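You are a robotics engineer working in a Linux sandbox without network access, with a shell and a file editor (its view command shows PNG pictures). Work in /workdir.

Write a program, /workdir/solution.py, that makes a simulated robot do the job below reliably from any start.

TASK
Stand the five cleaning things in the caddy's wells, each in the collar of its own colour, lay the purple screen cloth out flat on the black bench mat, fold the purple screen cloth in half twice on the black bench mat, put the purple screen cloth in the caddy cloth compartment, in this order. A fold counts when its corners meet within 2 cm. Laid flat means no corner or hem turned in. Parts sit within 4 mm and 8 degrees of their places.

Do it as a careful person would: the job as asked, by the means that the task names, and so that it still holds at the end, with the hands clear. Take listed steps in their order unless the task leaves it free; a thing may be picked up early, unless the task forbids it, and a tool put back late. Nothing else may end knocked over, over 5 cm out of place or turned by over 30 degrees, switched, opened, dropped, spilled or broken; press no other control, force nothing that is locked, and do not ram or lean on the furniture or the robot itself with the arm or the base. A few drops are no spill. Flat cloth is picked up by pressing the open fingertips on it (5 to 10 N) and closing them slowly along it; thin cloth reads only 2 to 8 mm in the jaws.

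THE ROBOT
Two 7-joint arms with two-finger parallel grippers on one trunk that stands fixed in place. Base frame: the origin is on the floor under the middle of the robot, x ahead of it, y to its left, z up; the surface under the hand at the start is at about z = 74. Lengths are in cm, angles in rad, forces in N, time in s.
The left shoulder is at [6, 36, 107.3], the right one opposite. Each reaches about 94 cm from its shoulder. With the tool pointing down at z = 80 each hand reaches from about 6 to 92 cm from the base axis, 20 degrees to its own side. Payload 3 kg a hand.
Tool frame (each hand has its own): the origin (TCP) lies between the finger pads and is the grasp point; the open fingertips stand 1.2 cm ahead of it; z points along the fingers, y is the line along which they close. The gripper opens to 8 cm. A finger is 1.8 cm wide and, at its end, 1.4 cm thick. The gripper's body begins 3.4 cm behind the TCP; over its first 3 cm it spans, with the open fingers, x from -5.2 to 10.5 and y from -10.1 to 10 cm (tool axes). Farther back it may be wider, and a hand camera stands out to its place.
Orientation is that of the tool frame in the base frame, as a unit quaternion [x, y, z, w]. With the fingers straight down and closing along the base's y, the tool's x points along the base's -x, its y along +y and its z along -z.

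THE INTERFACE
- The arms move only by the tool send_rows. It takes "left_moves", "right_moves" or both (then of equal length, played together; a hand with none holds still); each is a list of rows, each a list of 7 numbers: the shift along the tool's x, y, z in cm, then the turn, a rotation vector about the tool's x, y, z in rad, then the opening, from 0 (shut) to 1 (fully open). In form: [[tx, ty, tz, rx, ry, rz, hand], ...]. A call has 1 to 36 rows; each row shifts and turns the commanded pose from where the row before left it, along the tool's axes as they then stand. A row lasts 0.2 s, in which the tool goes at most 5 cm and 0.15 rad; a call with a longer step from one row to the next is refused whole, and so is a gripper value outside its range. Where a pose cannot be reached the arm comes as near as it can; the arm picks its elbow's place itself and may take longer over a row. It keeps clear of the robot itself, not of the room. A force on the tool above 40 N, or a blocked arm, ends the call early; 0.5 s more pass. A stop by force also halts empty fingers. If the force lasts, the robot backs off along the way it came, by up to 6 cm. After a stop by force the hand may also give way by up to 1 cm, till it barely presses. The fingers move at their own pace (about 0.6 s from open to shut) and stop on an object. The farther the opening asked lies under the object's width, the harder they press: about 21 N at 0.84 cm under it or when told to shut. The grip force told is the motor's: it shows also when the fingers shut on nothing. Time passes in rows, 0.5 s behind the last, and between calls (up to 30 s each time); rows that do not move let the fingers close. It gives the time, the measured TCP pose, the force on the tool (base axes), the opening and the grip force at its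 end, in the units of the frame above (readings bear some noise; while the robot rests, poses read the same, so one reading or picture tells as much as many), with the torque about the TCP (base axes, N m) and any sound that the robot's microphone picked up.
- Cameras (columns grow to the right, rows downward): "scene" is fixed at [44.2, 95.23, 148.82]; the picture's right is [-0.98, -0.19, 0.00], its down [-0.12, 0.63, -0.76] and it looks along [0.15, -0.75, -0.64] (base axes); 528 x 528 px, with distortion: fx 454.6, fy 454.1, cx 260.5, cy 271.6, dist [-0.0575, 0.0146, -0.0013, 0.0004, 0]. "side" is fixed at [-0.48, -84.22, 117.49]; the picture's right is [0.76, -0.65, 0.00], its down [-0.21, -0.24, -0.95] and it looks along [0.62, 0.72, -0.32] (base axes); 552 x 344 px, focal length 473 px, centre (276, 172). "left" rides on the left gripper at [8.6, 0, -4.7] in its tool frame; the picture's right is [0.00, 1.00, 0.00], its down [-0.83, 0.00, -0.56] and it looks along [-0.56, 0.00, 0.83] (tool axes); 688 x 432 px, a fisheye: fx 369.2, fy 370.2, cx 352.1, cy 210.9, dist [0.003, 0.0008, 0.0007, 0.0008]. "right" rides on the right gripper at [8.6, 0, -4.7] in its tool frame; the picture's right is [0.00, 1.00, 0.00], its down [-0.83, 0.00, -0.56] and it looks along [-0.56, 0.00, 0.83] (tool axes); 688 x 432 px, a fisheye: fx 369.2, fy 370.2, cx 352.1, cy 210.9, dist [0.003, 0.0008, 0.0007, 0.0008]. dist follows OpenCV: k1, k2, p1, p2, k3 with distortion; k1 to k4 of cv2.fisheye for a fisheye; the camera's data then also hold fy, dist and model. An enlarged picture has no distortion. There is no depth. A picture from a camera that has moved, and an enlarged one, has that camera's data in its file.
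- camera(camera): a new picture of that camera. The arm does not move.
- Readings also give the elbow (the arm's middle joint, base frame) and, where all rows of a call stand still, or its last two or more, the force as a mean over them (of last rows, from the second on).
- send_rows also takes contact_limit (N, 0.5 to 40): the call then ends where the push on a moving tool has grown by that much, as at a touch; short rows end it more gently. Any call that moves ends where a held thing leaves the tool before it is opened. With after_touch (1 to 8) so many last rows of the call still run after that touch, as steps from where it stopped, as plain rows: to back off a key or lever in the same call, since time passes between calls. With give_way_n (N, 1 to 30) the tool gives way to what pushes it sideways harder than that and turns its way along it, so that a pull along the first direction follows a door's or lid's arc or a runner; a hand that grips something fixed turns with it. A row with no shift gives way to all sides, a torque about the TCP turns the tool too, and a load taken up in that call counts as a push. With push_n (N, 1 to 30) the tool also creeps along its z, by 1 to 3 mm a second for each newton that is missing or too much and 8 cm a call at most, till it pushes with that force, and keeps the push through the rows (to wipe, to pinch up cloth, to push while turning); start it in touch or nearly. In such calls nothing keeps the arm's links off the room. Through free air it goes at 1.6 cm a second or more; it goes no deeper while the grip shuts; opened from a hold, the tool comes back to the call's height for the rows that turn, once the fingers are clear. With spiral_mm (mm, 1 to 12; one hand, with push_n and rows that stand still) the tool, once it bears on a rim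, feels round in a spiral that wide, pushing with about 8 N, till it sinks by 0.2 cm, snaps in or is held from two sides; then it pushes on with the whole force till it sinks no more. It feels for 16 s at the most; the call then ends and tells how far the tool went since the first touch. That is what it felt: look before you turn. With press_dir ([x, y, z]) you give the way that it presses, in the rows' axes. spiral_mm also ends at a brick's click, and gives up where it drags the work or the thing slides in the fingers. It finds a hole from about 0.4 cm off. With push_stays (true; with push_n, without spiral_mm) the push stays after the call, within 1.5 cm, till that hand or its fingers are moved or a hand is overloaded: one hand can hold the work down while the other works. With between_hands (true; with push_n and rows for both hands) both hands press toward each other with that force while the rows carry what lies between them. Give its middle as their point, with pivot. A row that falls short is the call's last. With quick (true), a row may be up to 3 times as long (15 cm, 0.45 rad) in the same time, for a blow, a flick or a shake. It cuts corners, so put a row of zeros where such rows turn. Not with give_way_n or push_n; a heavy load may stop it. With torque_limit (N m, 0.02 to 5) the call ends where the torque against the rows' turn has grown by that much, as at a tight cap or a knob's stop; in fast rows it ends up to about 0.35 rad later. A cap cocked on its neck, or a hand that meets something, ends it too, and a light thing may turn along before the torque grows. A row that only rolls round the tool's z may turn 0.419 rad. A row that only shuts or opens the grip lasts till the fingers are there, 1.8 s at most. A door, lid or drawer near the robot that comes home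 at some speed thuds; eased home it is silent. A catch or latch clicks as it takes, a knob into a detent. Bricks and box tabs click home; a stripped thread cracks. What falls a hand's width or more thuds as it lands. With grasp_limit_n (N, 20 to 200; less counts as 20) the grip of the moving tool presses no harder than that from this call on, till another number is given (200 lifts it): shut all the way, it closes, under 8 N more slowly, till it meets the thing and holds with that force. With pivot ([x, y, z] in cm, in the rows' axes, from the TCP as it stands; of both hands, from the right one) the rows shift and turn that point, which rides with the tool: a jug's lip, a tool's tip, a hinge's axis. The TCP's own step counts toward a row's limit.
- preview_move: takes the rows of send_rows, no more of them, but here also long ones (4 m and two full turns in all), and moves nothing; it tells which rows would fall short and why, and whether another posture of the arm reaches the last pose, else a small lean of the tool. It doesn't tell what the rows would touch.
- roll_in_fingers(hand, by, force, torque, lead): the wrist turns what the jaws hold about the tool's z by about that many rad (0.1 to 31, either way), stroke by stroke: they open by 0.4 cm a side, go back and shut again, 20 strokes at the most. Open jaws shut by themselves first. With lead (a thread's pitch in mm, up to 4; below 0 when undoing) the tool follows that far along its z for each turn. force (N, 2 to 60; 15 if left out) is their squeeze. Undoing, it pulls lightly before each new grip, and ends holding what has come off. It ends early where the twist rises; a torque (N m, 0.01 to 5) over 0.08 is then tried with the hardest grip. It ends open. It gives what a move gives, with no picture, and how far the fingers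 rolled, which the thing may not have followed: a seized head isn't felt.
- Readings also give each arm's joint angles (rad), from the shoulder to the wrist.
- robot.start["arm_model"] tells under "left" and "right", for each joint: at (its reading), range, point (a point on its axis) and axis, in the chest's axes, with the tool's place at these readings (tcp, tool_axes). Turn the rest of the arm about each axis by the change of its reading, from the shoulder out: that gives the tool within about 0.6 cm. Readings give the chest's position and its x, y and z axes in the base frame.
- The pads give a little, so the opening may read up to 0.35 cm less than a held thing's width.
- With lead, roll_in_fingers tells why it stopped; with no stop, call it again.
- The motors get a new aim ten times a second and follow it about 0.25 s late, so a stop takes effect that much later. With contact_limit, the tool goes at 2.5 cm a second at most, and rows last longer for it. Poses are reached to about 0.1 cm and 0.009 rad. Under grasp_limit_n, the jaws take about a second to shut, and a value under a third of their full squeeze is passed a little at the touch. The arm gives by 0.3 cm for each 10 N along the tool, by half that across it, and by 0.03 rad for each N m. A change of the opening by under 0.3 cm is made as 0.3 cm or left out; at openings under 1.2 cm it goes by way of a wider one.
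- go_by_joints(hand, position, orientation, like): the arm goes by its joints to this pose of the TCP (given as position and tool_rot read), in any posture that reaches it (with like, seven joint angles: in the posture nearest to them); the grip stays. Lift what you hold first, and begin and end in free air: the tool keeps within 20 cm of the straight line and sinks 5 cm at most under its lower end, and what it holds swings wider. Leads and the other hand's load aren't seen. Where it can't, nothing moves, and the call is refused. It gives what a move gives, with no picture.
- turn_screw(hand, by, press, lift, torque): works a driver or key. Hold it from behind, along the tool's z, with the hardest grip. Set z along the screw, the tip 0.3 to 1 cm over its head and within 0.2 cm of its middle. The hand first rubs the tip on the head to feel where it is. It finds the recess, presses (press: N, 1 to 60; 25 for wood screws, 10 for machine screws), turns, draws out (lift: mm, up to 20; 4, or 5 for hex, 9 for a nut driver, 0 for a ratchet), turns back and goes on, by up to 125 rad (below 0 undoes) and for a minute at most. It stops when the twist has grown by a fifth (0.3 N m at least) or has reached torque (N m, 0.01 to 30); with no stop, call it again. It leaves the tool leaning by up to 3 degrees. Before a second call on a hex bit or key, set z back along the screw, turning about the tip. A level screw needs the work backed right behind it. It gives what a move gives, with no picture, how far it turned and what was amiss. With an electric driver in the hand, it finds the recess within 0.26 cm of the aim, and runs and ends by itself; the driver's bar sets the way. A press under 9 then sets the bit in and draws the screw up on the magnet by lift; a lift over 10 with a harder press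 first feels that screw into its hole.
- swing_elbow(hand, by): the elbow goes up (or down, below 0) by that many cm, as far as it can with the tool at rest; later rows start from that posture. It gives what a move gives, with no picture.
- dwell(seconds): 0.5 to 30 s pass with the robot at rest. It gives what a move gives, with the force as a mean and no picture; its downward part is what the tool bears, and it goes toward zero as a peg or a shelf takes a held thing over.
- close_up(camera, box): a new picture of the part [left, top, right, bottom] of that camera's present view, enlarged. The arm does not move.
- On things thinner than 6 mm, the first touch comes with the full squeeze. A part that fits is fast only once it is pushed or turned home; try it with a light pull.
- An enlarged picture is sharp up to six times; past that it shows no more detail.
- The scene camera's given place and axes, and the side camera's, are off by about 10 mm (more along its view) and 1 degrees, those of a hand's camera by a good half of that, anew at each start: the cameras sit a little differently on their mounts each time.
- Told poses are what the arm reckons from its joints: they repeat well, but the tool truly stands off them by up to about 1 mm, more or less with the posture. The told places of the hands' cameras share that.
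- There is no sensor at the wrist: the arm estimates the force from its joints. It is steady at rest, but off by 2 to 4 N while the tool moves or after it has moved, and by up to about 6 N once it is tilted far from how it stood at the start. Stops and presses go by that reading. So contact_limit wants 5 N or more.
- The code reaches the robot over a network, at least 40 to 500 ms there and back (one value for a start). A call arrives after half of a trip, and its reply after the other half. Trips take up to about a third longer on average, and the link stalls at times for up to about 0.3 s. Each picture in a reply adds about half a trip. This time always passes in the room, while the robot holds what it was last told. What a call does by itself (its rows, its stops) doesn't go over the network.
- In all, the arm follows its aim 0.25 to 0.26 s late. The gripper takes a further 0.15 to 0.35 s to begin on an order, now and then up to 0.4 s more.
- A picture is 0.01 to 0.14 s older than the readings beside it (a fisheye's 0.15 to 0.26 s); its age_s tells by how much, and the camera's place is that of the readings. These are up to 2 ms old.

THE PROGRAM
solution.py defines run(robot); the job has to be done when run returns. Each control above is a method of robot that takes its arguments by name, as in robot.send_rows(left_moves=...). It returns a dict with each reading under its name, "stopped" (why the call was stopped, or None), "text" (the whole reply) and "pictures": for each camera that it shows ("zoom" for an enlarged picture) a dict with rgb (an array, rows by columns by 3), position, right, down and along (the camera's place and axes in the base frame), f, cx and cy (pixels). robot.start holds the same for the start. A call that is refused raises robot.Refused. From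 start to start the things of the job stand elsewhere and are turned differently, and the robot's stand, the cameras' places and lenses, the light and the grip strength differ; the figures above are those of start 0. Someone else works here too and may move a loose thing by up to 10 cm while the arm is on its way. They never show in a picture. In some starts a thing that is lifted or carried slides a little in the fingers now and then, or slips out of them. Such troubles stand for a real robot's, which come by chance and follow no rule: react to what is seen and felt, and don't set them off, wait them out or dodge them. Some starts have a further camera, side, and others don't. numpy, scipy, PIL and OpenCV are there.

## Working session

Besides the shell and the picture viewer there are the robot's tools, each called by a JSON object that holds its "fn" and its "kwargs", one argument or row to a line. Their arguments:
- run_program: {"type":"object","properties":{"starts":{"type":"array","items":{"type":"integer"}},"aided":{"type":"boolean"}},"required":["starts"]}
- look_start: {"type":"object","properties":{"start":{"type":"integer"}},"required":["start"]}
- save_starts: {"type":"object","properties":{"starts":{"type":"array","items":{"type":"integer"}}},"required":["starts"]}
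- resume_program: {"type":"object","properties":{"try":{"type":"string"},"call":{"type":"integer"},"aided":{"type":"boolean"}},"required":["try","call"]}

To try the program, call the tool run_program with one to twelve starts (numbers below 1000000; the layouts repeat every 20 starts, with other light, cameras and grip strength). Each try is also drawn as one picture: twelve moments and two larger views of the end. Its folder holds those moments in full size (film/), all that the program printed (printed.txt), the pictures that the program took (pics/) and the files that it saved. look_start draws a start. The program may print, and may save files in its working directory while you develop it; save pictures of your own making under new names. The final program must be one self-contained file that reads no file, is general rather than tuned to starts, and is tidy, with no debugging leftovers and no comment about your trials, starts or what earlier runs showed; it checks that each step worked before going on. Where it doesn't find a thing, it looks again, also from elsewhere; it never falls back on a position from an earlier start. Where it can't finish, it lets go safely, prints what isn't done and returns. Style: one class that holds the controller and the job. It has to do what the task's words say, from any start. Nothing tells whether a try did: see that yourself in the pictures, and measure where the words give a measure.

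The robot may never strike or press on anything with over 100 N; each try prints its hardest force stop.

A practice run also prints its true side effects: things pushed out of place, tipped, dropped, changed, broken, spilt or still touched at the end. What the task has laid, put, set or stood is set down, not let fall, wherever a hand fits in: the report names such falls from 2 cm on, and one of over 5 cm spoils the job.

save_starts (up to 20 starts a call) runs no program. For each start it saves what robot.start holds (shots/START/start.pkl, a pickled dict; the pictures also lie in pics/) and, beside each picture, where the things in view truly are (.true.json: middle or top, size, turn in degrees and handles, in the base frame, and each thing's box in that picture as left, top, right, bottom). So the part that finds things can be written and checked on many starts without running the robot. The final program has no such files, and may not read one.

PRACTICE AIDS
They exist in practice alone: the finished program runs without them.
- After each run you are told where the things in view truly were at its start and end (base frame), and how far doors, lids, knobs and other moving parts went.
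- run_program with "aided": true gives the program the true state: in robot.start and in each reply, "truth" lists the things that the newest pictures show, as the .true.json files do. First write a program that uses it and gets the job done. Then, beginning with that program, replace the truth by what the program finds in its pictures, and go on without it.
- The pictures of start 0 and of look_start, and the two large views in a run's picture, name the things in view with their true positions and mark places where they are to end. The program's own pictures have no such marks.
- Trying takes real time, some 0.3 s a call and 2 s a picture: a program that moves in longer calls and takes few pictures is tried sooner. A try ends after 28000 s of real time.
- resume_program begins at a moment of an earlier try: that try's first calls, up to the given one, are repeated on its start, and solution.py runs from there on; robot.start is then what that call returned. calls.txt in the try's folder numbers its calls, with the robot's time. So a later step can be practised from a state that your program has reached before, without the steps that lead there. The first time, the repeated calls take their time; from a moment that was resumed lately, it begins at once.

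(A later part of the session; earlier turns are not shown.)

```bash
cd /workdir && cat src/30_camera.py; cat harness.py dev.py exp1.py exp7.py
```

```text
    # ------------------------------------------------------------------ cameras

    def view(self, camera, picture):
        axes = Rotation.from_matrix(np.array([picture["right"], picture["down"], picture["along"]]).T).as_matrix()
        return SimpleNamespace(
            camera=camera, rgb=np.asarray(picture["rgb"]), origin=np.array(picture["position"], float), axes=axes,
            focal=np.array([picture["f"], picture.get("fy", picture["f"])], float),
            centre=np.array([picture["cx"], picture["cy"]], float),
            gap=self.state.get(camera + "_grip_width"), model=picture.get("model"), dist=np.array(picture.get("dist", [0.0] * 5), float))

    def look(self, camera):
        return self.view(camera, self.call("camera", camera=camera)["pictures"][camera])

    def camera_pose(self, view, mount=None):
        """Place and axes of a view's camera, with the error of its mount taken out."""
        mount = self.mount.get(view.camera, np.zeros(6)) if mount is None else mount
        return view.origin + view.axes @ mount[:3], view.axes @ Rotation.from_rotvec(mount[3:]).as_matrix()

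    def project(self, view, points, mount=None):
        origin, axes = self.camera_pose(view, mount)
        local = (np.asarray(points, float) - origin) @ axes
        off_axis = np.maximum(np.hypot(local[..., 0], local[..., 1]), 1e-9)
        if view.model == "fisheye":
            angle = np.arctan2(off_axis, local[..., 2])
            radius = angle * np.polyval([*view.dist[3::-1], 1.0], angle ** 2)
        else:
            radius = np.minimum(off_axis / np.maximum(local[..., 2], 1e-3), 3.0)
            radius = radius * np.polyval([view.dist[1], view.dist[0], 1.0], radius ** 2)
        return local[..., :2] * (radius / off_axis)[..., None] * view.focal + view.centre

    def rays(self, view, pixels):
        flat = (np.asarray(pixels, float) - view.centre) / view.focal
        radius = np.maximum(np.linalg.norm(flat, axis=-1), 1e-9)
        terms = view.dist[3::-1] if view.model == "fisheye" else view.dist[1::-1]
        true = radius
        for _ in range(5):
            true = radius / np.polyval([*terms, 1.0], true ** 2)
        angle = true if view.model == "fisheye" else np.arctan(true)
        local = np.concatenate([flat * (np.sin(angle) / radius)[..., None], np.cos(angle)[..., None]], -1)
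        return local @ self.camera_pose(view)[1].T

    def on_level(self, view, pixels, height=BENCH):
        """Where the pixels' rays meet a level plane."""
        origin, rays = self.camera_pose(view)[0], self.rays(view, pixels)
        return origin + rays * ((height - origin[2]) / np.minimum(rays[..., 2:], -1e-3))

    @staticmethod
    def in_picture(view, pixels, margin=2):
        size = np.array(view.rgb.shape[1::-1])
        return np.all((pixels >= margin) & (pixels <= size - 1 - margin), axis=-1)

    @staticmethod
    def sample(image, pixels):
        pixels = np.asarray(pixels, float)
        return ndimage.map_coordinates(image, [pixels[..., 1], pixels[..., 0]], order=1, mode="nearest")

    def clear_of_fingers(self, view, pixels):
        """Pixels that lie in the picture and outside the part of it that the fingers may fill."""
        across, down = np.moveaxis((pixels - view.centre) / view.focal, -1, 0)
        beyond = np.abs(across) - np.arctan(view.gap / 20) + 0.1
        fingers = (down > 0.34 - 0.0175 * view.gap) & (beyond > 0) & (beyond < 0.55)
        return self.in_picture(view, pixels) & ~fingers

    def from_above(self, view, image, low, high, cell, height=BENCH):
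        """The image as a map of a level plane (rows along x, columns along y) and the part of it seen."""
        x, y = np.meshgrid(np.arange(low[0], high[0], cell), np.arange(low[1], high[1], cell), indexing="ij")
        pixels = self.project(view, np.stack([x, y, np.full_like(x, height)], -1)).astype(np.float32)
        return cv2.remap(image, pixels, None, cv2.INTER_LINEAR), self.clear_of_fingers(view, pixels)

    @staticmethod
    def grey(view):
        return view.rgb.astype(np.float32).mean(axis=2)

    # ------------------------------------------------------------------ the mat and the cameras' mounts

    def find_mat(self, views):
        """Middle and turn of the dark rectangle with a light border; also how well it matches."""
        low, high, cell = np.array([15.0, -70.0]), np.array([115.0, 70.0]), 0.5
        total = count = 0.0
        for view in views:
            level, seen = self.from_above(view, np.log(self.grey(view) + 10), low, high, cell)
            total, count = total + level * seen, count + seen
        seen = (count > 0).astype(np.float32)
        level = (total / np.maximum(count, 1)).astype(np.float32)
        best = (-np.inf, None)
        span = np.arange(-76, 77) * cell
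        for turn in range(-12, 13, 3):
            along = self.heading(turn)
            local = [np.add.outer(span * along[0], span * along[1]), np.add.outer(-span * along[1], span * along[0])]
            score = 0.0
            for axis, sign in EDGES:
                beyond = sign * local[axis] - MAT[axis] / 2
                beside = np.abs(local[1 - axis]) < MAT[1 - axis] / 2
                means, shares = [], []
                for middle in (1.2, -1.2):
                    band = ((np.abs(beyond - middle) < 1.1) & beside).astype(np.float32)
                    share, light = (cv2.filter2D(m, -1, band / band.sum(), borderType=cv2.BORDER_CONSTANT)
                                    for m in (seen, level))
                    means.append(light / np.maximum(share, 1e-3))
                    shares.append(np.clip(3 * share, 0, 1))
                score = score + np.minimum(*shares) * (np.tanh(1.5 * (means[0] - means[1])) - 0.25)
            cell_index = np.unravel_index(score.argmax(), score.shape)
            if score[cell_index] > best[0]:
                best = (score[cell_index], np.array([*(low + np.array(cell_index) * cell), turn]))
        return best[1], best[0]

    def mat_edges(self, view, reach):
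        """Pixels on the mat's outline, found within reach (cm) of where it is expected, and their edges."""
        grey = cv2.GaussianBlur(self.grey(view), (0, 0), 0.8)
        found, edges = [], []
        for edge, (axis, sign) in enumerate(EDGES):
            local = np.zeros((2, 50, 41))
            local[axis] = sign * (MAT[axis] / 2 + np.linspace(-reach, reach, 41))
            local[1 - axis] = np.linspace(-1, 1, 50)[:, None] * (MAT[1 - axis] / 2 - 2)
            pixels = self.project(view, np.dstack([self.on_mat(*local), np.full((50, 41), BENCH)]))
            for line, profile in zip(pixels, self.sample(grey, pixels)):
                dark, light = profile[:5].mean(), profile[-5:].mean()
                rising = np.flatnonzero(np.diff((profile > (dark + light) / 2).astype(int)))
                if len(rising) == 1 and light > 1.5 * dark and self.clear_of_fingers(view, line).all():
                    k = rising[0]
                    share = ((dark + light) / 2 - profile[k]) / (profile[k + 1] - profile[k])
                    found.append(line[k] + share * (line[k + 1] - line[k]))
                    edges.append(edge)
        return np.reshape(found, (-1, 2)), np.array(edges, int)

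    def fit_mounts(self, views):
        """Fit the mat's place and both cameras' mounts to the mat's outline in all views."""
        prior = np.array([0.5, 0.5, 0.5, 0.012, 0.012, 0.012] * 2)

        def misfit(values):
            self.mat = values[:3]
            self.mount = {"left": values[4:10], "right": values[10:16]}
            along = self.heading(self.mat[2])
            normals = np.array([-along, along, [along[1], -along[0]], [-along[1], along[0]]])
            parts = [values[4:] / prior * 0.3]
            for view, (pixels, edges) in zip(views, outlines):
                points = self.on_level(view, pixels)
                beyond = np.sum((points[:, :2] - self.mat[:2]) * normals[edges], 1) - MAT[edges // 2] / 2 - values[3]
                parts.append(beyond * 300 / np.linalg.norm(points - view.origin, axis=1))
            return np.concatenate(parts)

        values = np.concatenate([self.mat, [0.0], self.mount["left"], self.mount["right"]])
        for reach in (2.5, 1.2, 0.8):
            outlines = [self.mat_edges(view, reach) for view in views]
            values = least_squares(misfit, values, loss="soft_l1", x_scale=np.r_[1, 1, 1, 1, prior]).x
        errors = misfit(values)[12:]
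        return float(np.median(np.abs(errors))) if len(errors) > 100 else np.inf

    def survey(self):
        """Find the mat, then calibrate both hand cameras on its outline from several poses."""
        for x, y, z, pitch in ((52, 20, 108, -15), (46, 22, 118, -8), (58, 26, 116, -15)):
            self.move(rest=1, **{h: [([x, SIDE[h] * y, z], (0, pitch), 1.0)] for h in HANDS})
            views = [self.look(h) for h in HANDS]
            self.mat, match = self.find_mat(views)
            if match > 1.0 and self.fit_mounts(views) < 0.6:
                break
        else:
            raise Unfinished("the bench mat was not found")
        for x, y, z, yaw, pitch in ((-14, 22, 95, 45, -20), (-12, 20, 93, -50, -25), (-14, 23, 92, 0, -45),
                                    (-8, 22, 97, -10, 10)):
            self.move(rest=1, **{h: [([*self.on_mat(x, SIDE[h] * y), z], (SIDE[h] * yaw, pitch))]
                                 for h in HANDS})
            views += [self.look(h) for h in HANDS]
        if self.fit_mounts(views) > 0.6:
            raise Unfinished("the hand cameras could not be calibrated")
        grid = self.at_height(self.on_mat(*np.meshgrid(np.linspace(-20, 20, 30), np.linspace(-26, 26, 30))), BENCH)
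        for view in views[:2]:
            pixels = self.project(view, grid)
            columns, rows = pixels[self.clear_of_fingers(view, pixels)].astype(int).T
            neutral = np.median(view.rgb[rows, columns], axis=0)
            self.balance[view.camera] = neutral.mean() / neutral
        return views


# ---- dev harness
import pickle, time, sys
class Dev(Job):
    def __init__(s, robot):
        s.logf = open('log.txt', 'w'); s.k = 0; s.calls = 0
        robot.start.setdefault('arm_model', pickle.load(open('/workdir/shots/0/start.pkl', 'rb'))['arm_model'])
        super().__init__(robot)
    def restore(s, path):
        d = pickle.load(open('/workdir/runs/' + path + '.pkl', 'rb'))
        s.mount, s.mat, s.balance, s.caddy = d['mount'], d['mat'], d['balance'], d['caddy']
        for h in HANDS:
            if s.width(h) < 0.6: s.opening[h] = 0.0
    def log(s, *a):
        a = [np.round(x, 2).tolist() if isinstance(x, np.ndarray) and x.dtype != object else round(float(x), 2) if isinstance(x, (float, np.floating)) else x for x in a]
        print(f"[{s.calls} t{s.state['time']:.0f}]", *a, file=s.logf, flush=True)
    def call(s, name, **kw):
        s.calls += 1
        if s.state['time'] > getattr(s, 'cap', 1250): raise KeyError('time cap')
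        r = super().call(name, **kw)
        if r.get('stopped') and 'as much as was asked' not in r['stopped']: s.log('STOP', r['stopped'][:130])
        odd = [l[:160] for l in r['text'].split('\n') if 'short' in l]
        if odd and name != 'preview_move': s.log('NOTE', odd)
        return r
    def look(s, camera, name=None):
        return s.keep(super().look(camera), camera, name)
    def zoom(s, camera, box, name):
        return s.keep(s.view(camera, s.call('close_up', camera=camera, box=box)['pictures']['zoom']), camera, name)
    def snap(s, name, centre=None, half=26, camera='scene'):
        if not hasattr(s, 'fixed'): s.fixed = {}
        if camera not in s.fixed: s.fixed[camera] = Job.look(s, camera)
        v = s.fixed[camera]; c = s.spot(21, 0, 78.0) if centre is None else np.array(centre, float)
        u = s.project(v, c); r = half * v.focal[0] / np.linalg.norm(c - v.origin)
        H, W = v.rgb.shape[:2]
        s.zoom(camera, [int(max(0, u[0] - r)), int(max(0, u[1] - r * .63)), int(min(W, u[0] + r)), int(min(H, u[1] + r * .63))], name)
    def keep(s, v, camera, name):
        d = dict(vars(v)); d['state'] = {k: x for k, x in s.state.items() if k not in ('pictures', 'text', 'arm_model')}
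        d['mount'] = {h: m.copy() for h, m in s.mount.items()}; d['mat'] = s.mat; d['balance'] = s.balance; d['caddy'] = s.caddy
        rgb = d.pop('rgb'); d['png'] = cv2.imencode('.png', rgb)[1]
        d['call'] = s.calls
        pickle.dump(d, open((name or f'v{s.calls:03d}_{camera}') + '.pkl', 'wb'))
        return v
    def truth(s, key):
        for t in s.state.get('truth', []):
            if key in t['name']: return t
    def cl(s, tag=''):
        t = s.truth('purple')
        if t: s.log('   cloth', tag, t['own_corners'], t.get('lies_open'), t.get('top_z')); return np.array(t['own_corners'])
    def st(s, tag=''):
        s.log(tag, *[x for h in HANDS for x in (h[0], s.position(h), s.width(h), s.force(h))])
    def pose_truth(s, name):
        t = s.truth(name)
        return t and (t['centre'], t['tilt'])
    def pick(s, hand, name, stance):
        f = s.seen[name].foot; up = s.seen[name].standing
        r = super().pick(hand, name, stance)
        s.log('PICK', hand, name[:3], 'up' if up else 'LYING', np.round(stance), f, '->', r and 'ok', 'w', s.width(hand), '' if r else s.pose_truth(name))
        return r
    def check_grip(s, hand, held, view):
        f0 = held.foot.copy(); r = super().check_grip(hand, held, view)
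        ax = s.orientation(hand); foot = s.position(hand) + ax @ held.foot; axis = ax @ held.axis
        t = s.truth(held.name); c = foot + axis * THINGS[held.name].shape[-1][0] / 2
        if not r or np.linalg.norm(held.foot - f0) > 0.4 or (t and np.linalg.norm(c - t['centre']) > 0.25):
            s.log('  grip', r, 'moved', held.foot - f0, 'axis', axis, 'centre', c, 'w', s.width(hand), s.pose_truth(held.name))
        return r
    def fit_caddy(s, view, *a):
        c = s.caddy; r = super().fit_caddy(view, *a)
        if not r or (not a and np.linalg.norm(s.well(THINGS['green polish jar']) - s.well(THINGS['green polish jar'], c)) > 0.2): s.log('  caddy', r, s.caddy)
        return r
    def lower(s, hand, held, level, step):
        r = super().lower(hand, held, level, step)
        if r > level + 0.75: s.log('  lower', level, 'reached', r, s.force(hand))
        return r
    def carry(s, hand, held, route, stance):
        r = super().carry(hand, held, route, stance)
        if not r: s.log('  CARRY LOST', held.name, s.position(hand), s.width(hand))
        return r
    def insert(s, held):
        r = super().insert(held); s.log('INSERT', held.name[:3], r); return r
    def seated(s, view, thing):
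        r = super().seated(view, thing)
        if not r: s.log('NOT SEATED', thing.hue)
        return r
    def search(s, name, near):
        if name not in s.seen: s.log('SEARCH', name[:3])
        return super().search(name, near)
    def shape_log(s, tag, sh):
        s.log(tag, 'area', round(sh.area), [(np.round(c.tip, 1).tolist(), round(c.angle), round(float(c.flaw), 1)) for c in sh.corners if c.flaw < 3.5]); s.cl()
def tb():
    import traceback
    return ' | '.join(l.strip() for l in traceback.format_exc().split('\n')[-8:] if '~' not in l and '^' not in l)[-420:]
def traced(name, after=None):
    def f(s, *a, **k):
        r = getattr(Job, name)(s, *a, **k)
        if after: after(s, r, *a)
        return r
    setattr(Dev, name, f)

def corner_error(s, tip):
    t = s.truth('purple')
    return t and round(float(np.linalg.norm(np.array(t['own_corners'])[:, :2] - tip, axis=1).min()), 1)
def brief(s):
    t = s.truth('purple')
    if not t: return ''
    c = np.array(t['own_corners']); d = np.linalg.norm(c[:, None] - c, axis=2)
    return f"open {t.get('lies_open')} top {t.get('top_z')} d {np.round(np.sort(d[np.triu_indices(4, 1)]), 1).tolist()} z {c[:, 2].max()}"
def _has(s, *hands):
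    r = Job.has_cloth(s, *hands)
    import inspect
    if inspect.stack()[1].function == 'pinch' and (not r or inspect.stack()[2].function != 'take'):
        s.log('pinch ok' if r else 'pinch FAILED', *[x for h in hands for x in (h[0], s.width(h), s.state[h + '_gripper_force'])])
    return r
Dev.has_cloth = _has
traced('trailing', lambda s, r, sh, d: s.log('  trailing', np.round(r.tip, 1).tolist(), round(r.angle), round(float(r.flaw), 1), 'dist', round(float(np.linalg.norm(r.tip - s.position('right')[:2])), 1), 'err', corner_error(s, r.tip)))
traced('stretch', lambda s, r, *a: s.log('  stretch', r, s.width('left'), s.width('right')))
def lowest(s):
    t = s.truth('purple')
    return t and np.round(np.sort(s.position('right')[2] - np.array(t['own_corners'])[:, 2])).astype(int).tolist()
def layered(s, tag, origin=None):
    # corners [outer-bottom, inner-bottom, inner-top, outer-top] as (along line, ahead, z), relative to the inner-bottom one
    t = s.truth('purple')
    if t and getattr(s, 'order', None) is not None:
        c = np.array(t['own_corners'])[s.order]
        s.log('  LAY4', tag, ' '.join('(%.1f %.1f %.1f)' % tuple(p) for p in c[[0, 2, 3]] - c[1]), 'max %.1f' % cdist(c, c).max())
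def _fold_again(s, box):
    t = s.truth('purple'); s.order = None
    if t:
        c = np.array(t['own_corners']); k = np.argsort(c[:, 1]); r, l = k[:2], k[2:]
        s.order = [*r[np.argsort(-c[r, 2])], *l[np.argsort(c[l, 2])]]; layered(s, 'strip')
    Job.fold_again(s, box); s.log('FOLD_AGAIN done')
def _withdraw(s):
    if s.apart() < 20: layered(s, 'held'); s.log('   widths', s.width('left'), s.width('right'), s.state['left_gripper_force'], s.state['right_gripper_force'])
    Job.withdraw(s)
Dev.withdraw = _withdraw
def _box(s, r, sh):
    if sh is getattr(s, 'lastshape', None): return
    s.lastshape = sh
    s.log('BOX', s.form(r), 'at', np.round(r.middle, 1), 'size', np.round(r.size, 1), 'fill', r.filled, 'gaps', np.round(r.gaps.ravel(), 1), '|', brief(s))
    if r.size.max() < 19: layered(s, 'box')
traced('rectangle', _box)
for _n in ('toss', 'hold_across', 'hold_along', 'smooth', 'take_hem', 'lay', 'draw_back', 'fold_once', 'fold_again', 'stow', 'stock_caddy'):
    traced(_n, lambda s, r, *a, _n=_n: s.log(_n.upper(), 'done'))
Dev.fold_again = _fold_again
def _check(s, condition, trouble):
    if not condition: s.log('TROUBLE', trouble)
    Job.check(condition, trouble)
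Dev.check = _check
def print(*a, **k):
    import builtins
    if 'file' in k: builtins.print(*a, **k)
def runno():
    import os
    return int(os.path.basename(os.getcwd())[:3])
def startno():
    import os
    return int(os.getcwd().split('start')[-1].split('_')[0])

def _hems(s, r, *a):
    s.log('  HEMS lower', float(r[0]), 'bare', float(r[1] - r[0]))
traced('hems', _hems)
traced('bare_lower_hem', lambda s, r, *a: (s.log('  BARE', float(r[1])), layered(s, 'rucked')))
traced('neat', lambda s, r, box, *a: s.log('  neat', r, s.waviness(box, -box.inward)))
for _n in ('turn', 'set_down'):
    traced(_n, lambda s, r, hand, held, _n=_n: s.log(_n.upper(), held.name[:3], s.stance(hand), s.width(hand), s.pose_truth(held.name)))
traced('give_up', lambda s, r, t: s.log('GAVE UP', t))
traced('roll_free', lambda s, r, hand, name, middle, *a: (Job.look(s, 'scene'), s.log('ROLL', name[:3], 'from', middle, s.pose_truth(name))))
traced('best_corner', lambda s, r, sh: s.log('  best', r and (np.round(r.tip, 1).tolist(), round(float(r.flaw), 1), round(float(s.roughness(sh.view, r)), 2), 'err', corner_error(s, r.tip)), len(sh.corners)))
import sys, glob, pickle, json, time, numpy as np
def source(): return ''.join(open(f).read() for f in sorted(glob.glob('/workdir/src/*.py')))
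def load():
    src=source(); open('/workdir/_job.py','w').write(src)
    import importlib, _job
    importlib.reload(_job); return _job
class Fake:
    def __init__(s,i): s.start=pickle.load(open(f'/workdir/shots/{i}/start.pkl','rb'))
def truth0(i):
    d={}
    for f in glob.glob(f'/workdir/shots/{i}/pics/*.true.json'):
        for o in json.load(open(f))['things']: d[o['name']]=o
    return d
def build(exp):
    open('/workdir/solution.py','w').write(source().split('\ndef run(robot)')[0]+open('/workdir/harness.py').read()+'\n'+open(exp).read())
from types import SimpleNamespace
import cv2, os
from PIL import Image
def loadview(path):
    d=pickle.load(open(path,'rb'))
    if d.get('png') is not None: d['rgb']=cv2.imdecode(d['png'],cv2.IMREAD_COLOR)
    d.setdefault('gap',8.0)
    return SimpleNamespace(**d)
def runs(n=None):
    al=sorted(glob.glob('/workdir/runs/*'))
    n=n or int(os.path.basename(al[-1])[:3])
    return sorted([d for d in al if int(os.path.basename(d)[:3])==n],key=lambda d:int(d.split('start')[-1].split('_')[0]))
def showv(paths,cols=3,scale=0.7,out='/workdir/v/a.png'):
    from tools import sheet
    paths=[p for p in paths if os.path.exists(p)]
    sheet([loadview(p).rgb for p in paths],cols,out,scale,[p.split('start')[-1].replace('.pkl','') for p in paths])

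def setup(J,d,first='c0'):
    """Job with calibration and white balance from a run's saved views"""
    i=int(d.split('start')[-1].split('_')[0]); j=J.Job(Fake(i%20)); fs=sorted(glob.glob(d+'/*.pkl'),key=os.path.getmtime)
    w=loadview(fs[-1]); j.mount=w.mount; j.mat=w.mat
    if hasattr(w,'balance'): j.balance=w.balance; j.caddy=w.caddy; return j
    for h in J.HANDS:
        view=[v for v in map(loadview,fs[:2]) if v.camera==h][0]
        grid = j.at_height(j.on_mat(*np.meshgrid(np.linspace(-20, 20, 30), np.linspace(-26, 26, 30))), 74)
        pixels = j.project(view, grid); c,r = pixels[j.clear_of_fingers(view, pixels)].astype(int).T
        n = np.median(view.rgb[r,c], axis=0); j.balance[h]=n.mean()/n
    return j
def overlay(j,v,thing,foot,axis,half=50,k=4):
    u=j.project(v,j.outline(v,thing,foot,axis)); c=u.mean(0); half=max(half,0.65*np.ptp(u,axis=0).max()); k=360/(2*half)
    M=np.array([[k,0,(half-c[0])*k],[0,k,(half-c[1])*k]])
    im=cv2.warpAffine(v.rgb,M,(360,360),flags=cv2.INTER_CUBIC)
    p,n,f=j.trace(v,j.tint(v,thing),thing,foot,axis,0.3)
    for a,b,ok in zip(u,p,f):
        cv2.circle(im,tuple(((M@np.r_[a,1])*16).astype(int)),20,(255,255,255),-1,cv2.LINE_AA,4)
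        if ok: cv2.circle(im,tuple(((M@np.r_[b,1])*16).astype(int)),20,(255,0,255),-1,cv2.LINE_AA,4)
    return im
if __name__=='__main__': build(sys.argv[1])
def run(robot):
    j = Dev(robot); n = startno(); j.cap = 1500
    try:
        j.work(); j.log('DONE')
    except Unfinished as e:
        j.log(tb()); j.cap = 9999; j.give_up(e)
    except Exception as e:
        j.log(tb())
    j.log('END')
def arch(s, hem, box, tag):
    view = s.look("right", 'arch%03d' % (s.calls + 1))
    depth = np.arange(-1.5, 12, 0.1); out = []
    tint = s.tint(view, PURPLE) / (s.grey(view) + 10)
    ref = np.median(s.sample(tint, s.project(view, s.at_height(hem + np.outer([-2.5, -2, 2, 2.5], [0, 0]) + np.outer([-6.5, -6, 6, 6.5], box.leftward) + 1.5 * box.inward, BENCH))))
    for aside in (-1.0, 0.0, 1.0):
        t = s.sample(tint, s.project(view, s.at_height(hem + aside * box.leftward + np.outer(depth, box.inward), BENCH)))
        out.append(depth[np.argmax(t > 0.5 * ref)] if (t > 0.5 * ref).any() else 12)
    s.log('  ARCH', tag, np.array(out), 'ref', ref, 'z', s.position('right')[2], 'w', s.width('right')); layered(s, tag)
    return max(out)
def fold_again(s, box):
    line, hem, crease = s.bearing(box.inward), s.side(box, -box.inward), s.side(box, box.inward)
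    far = {"left": (crease - 1.2 * box.inward, (line - 180, 10, 0))}
    near = {"right": (hem + 1.3 * box.inward, (line, 16, 0))}
    s.hover({**far, **near}, 4.5)
    sets = [(8.0, 5), (7.0, 12), (8.0, 12), (7.0, 5)]; k = s.N // 20 + s.N; sets = sets[k % 4:] + sets[:k % 4]
    for i, (gap, force) in enumerate(sets + sets[:2]):
        s.touch(near, gap, force)
        end = gap - s.AMOUNT
        s.gather(near, gap, end, force)
        d = arch(s, hem, box, 'gathered %g %g' % (gap, force))
        if i >= s.TRIALS and d > 2.5: break
        s.send({'right': [[0.0] * 6 + [g / 8] for g in [*np.arange(end + 0.4, gap + 0.01, 0.4), gap, gap, gap]]}, push_n=force)
        arch(s, hem, box, 'opened')
    else:
        s.log('NO ARCH'); s.lift_off('right'); s.part()
        return Job.fold_again(s, box)
    s.go('right', s.position('right') + s.LIFT * UP, step=0.3, rest=1)
    arch(s, hem, box, 'lifted')
    s.send({'right': [[0.0] * 6 + [g / 8] for g in [*np.arange(end - 0.7, 0, -0.7), 0, 0, 0, 0]]})
    arch(s, hem, box, 'shut')
    s.check(s.has_cloth('right'), 'the arch was not caught')
    s.check(s.pinch(far, 4.5), "the crease could not be pinched")
    apart, middle = s.apart(), (s.position("left") + s.position("right")) / 2
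    splay = (10, 15)
    s.tow_pair([s.pair(s.at_height(middle, 93.0), turned, apart, 0, splay) for turned in np.linspace(line + 10, 90, 9)])
    s.draw_over_edge(apart, max(-5.5, 27.0 - s.spot(0)[0]), 21.5, splay)
    s.part()
Job.old_fold_again = Job.fold_again
_old = Job.fold_again
def _wrap(s, box):
    Job.fold_again = _old
    try: return fold_again(s, box)
    finally: Job.fold_again = _wrap
Job.fold_again = _wrap
def grip_roll(s, place, lean):
    shape = s.overlook("left", place, 30.0)
    s.check(shape and s.form(s.rectangle(shape), 1.5) == 3, "the packet no longer lay as it was left")
    box = s.rectangle(shape); gap = 4.0 if lean == 8 else 5.5
    lean = 8 if lean == 13 else lean
    poses = {"left": (s.side(box, box.inward) + (lean / 15 + 1.3 - gap / 2) * box.inward, (s.bearing(box.inward) - 90, 0, -lean))}
    s.hover(poses, gap); s.log('  GAP', gap, lean)
    if s.pinch(poses, gap, 7, -box.inward) and s.width('left') < 0.215 and gap == 4.0:
        s.go('left', s.position('left') - 0.9 * UP, step=0.6)
        s.release('left'); return False
    return s.has_cloth('left')
Job.grip_roll = grip_roll
def run(robot):
    j = Dev(robot); n = j.N = startno(); j.cap = 600
    j.TRIALS = 2 * (n // 20 % 2); j.AMOUNT = 2.0 if n % 2 else 2.6; j.LIFT = 0.5; j.log('VAR', j.TRIALS, j.AMOUNT)
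    shown = j.shown
    j.shown = lambda box, slack: shown(box, 0.8 if j.stage == 2 else slack)
    try:
        j.survey(); j.locate_caddy(); j.cloth_place = j.on_mat(-3, -41)
        j.do_cloth(); j.log('DONE')
    except Exception as e:
        j.log(tb())
    j.log('END')
```

```bash
cd /workdir; ls runs | tail -15; cat pk.py pf3.py seq.py
```

```text
059_start247
059_start255
059_start256
060_start261
060_start262
060_start267
060_start272
060_start276
060_start279
060_start283
060_start286
060_start287
060_start292
060_start295
060_start296
# packets on the mat: top-down maps, contrast stretched
from dev import *
from tools import sheet
import re
J=load(); ims=[];lab=[]; k=14; half=10.5
for n in map(int,sys.argv[1].split(',')):
  for d in runs(n):
    st=d.split('start')[-1]
    fs={int(re.match(r'v(\d+)',os.path.basename(f)).group(1)):f for f in glob.glob(d+'/v[0-9]*.pkl')}
    LL=open(d+'/log.txt').read().split('\n'); want=False
    for l in LL:
        if (sys.argv[2:]+['FOLD_AGAIN'])[0]+' done' in l: want=True
        if want and 'BOX' in l:
            want=False
            c0=int(l[1:].split()[0]); v=loadview(fs[max(c for c in fs if c<=c0)])
            j=J.Job(Fake(0)); j.mount,j.mat,j.balance=v.mount,v.mat,v.balance
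            sh=j.cloth_shape(v); c=(sh.points.min(0)+sh.points.max(0))/2
            im,seen=j.from_above(v,v.rgb,c-half,c+half,1/k,74.1); im=np.ascontiguousarray(im[::-1,::-1])
            m,_=j.from_above(v,j.coloured(v,J.PURPLE),c-half,c+half,1/k,74.1)
            m=np.percentile(im[...,2][m[::-1,::-1]>0],90); im=np.clip(im*(215/max(m,1)),0,255).astype(np.uint8)
            P=lambda p: tuple(int(round(a)) for a in ((c+half-np.array(p[:2]))*k-1)[::-1])
            for t in v.state.get('truth',[]):
                if 'purple' in t['name']:
                    for p in t['own_corners']: cv2.circle(im,P(p),3,(0,255,0),1)
            mm=re.search(r'd \[.*, ([\d.]+)\]',l)
            ims.append(im); lab.append(f'{st} {c0} {mm and mm[1]}')
sheet(ims[:30],5,'v/a.png',1.0,lab)
from dev import *
import re
J=load()
for n in map(int,sys.argv[1].split(',')):
  for d in runs(n):
    st=d.split('start')[-1]
    fs={int(re.match(r'v(\d+)',os.path.basename(f)).group(1)):f for f in glob.glob(d+'/v[0-9]*.pkl')}
    LL=open(d+'/log.txt').read().split('\n'); want=False; out=[]
    for l in LL:
        if 'FOLD_AGAIN done' in l or 'STOW done' in l: want=l.split()[2]
        if want and 'BOX' in l:
            c0=int(l[1:].split()[0]); v=loadview(fs[max(c for c in fs if c<=c0)])
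            j=J.Job(Fake(0)); j.mount,j.mat,j.balance,j.caddy=v.mount,v.mat,v.balance,v.caddy
            b=j.rectangle(j.cloth_shape(v)); mm=re.search(r'd \[.*, ([\d.]+)\]',l)
            out.append(f'{want[:4]} {mm[1]}->{j.shown(b,0)}'); want=False
    print(st,*out)
import sys,re,dev
n=int(sys.argv[1])
for d in dev.runs(n):
    out=[]
    L=open(d+'/log.txt').read().split('\n')
    k=next((i for i,l in enumerate(L) if 'STOCK_CADDY' in l),-1)
    for l in L[k+1:]:
        m=re.match(r'\[(\d+) t(\d+)\]\s+(.*)',l)
        if not m: continue
        c,t,x=m.groups()
        if x.startswith('trailing'):
            g=re.search(r'\] (\d+) ([\d.]+) dist ([\d.]+) err (\S+)',x); out.append(f"{float(g[3]):.0f}/{g[4]}")
        elif x.startswith('BOX'):
            g=re.search(r'open (\S+)',x); dd=re.search(r' d \[(.*?)\]',x); 
            out.append(f"\n  {c}:B{x[4]}({g and g[1]})" + (f"d{dd[1].split(', ')[-1] if x[4]=='3' else dd[1].split(', ')[1]}" if dd and x[4] in '23' else ''))
        elif x.startswith('stretch'): out.append('s'+x.split()[1][:4])
        elif x.startswith('TROUBLE'): out.append('!'+'_'.join(x.split()[-3:]))
        elif x.startswith('pinch F'): out.append('pf')
        elif x.startswith('STOP'): out.append('STOP40' if '40 N' in x else 'LOST' if 'left the tool' in x else 'BLOCK')
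        elif x.endswith('done'): out.append(x.split()[0].lower())
        elif x.startswith(('DONE','END')): out.append(x+t)
    print(d.split('_')[-1],' '.join(out[:int(sys.argv[2]) if len(sys.argv)>2 else 999]).replace('\n  ','| '))
```

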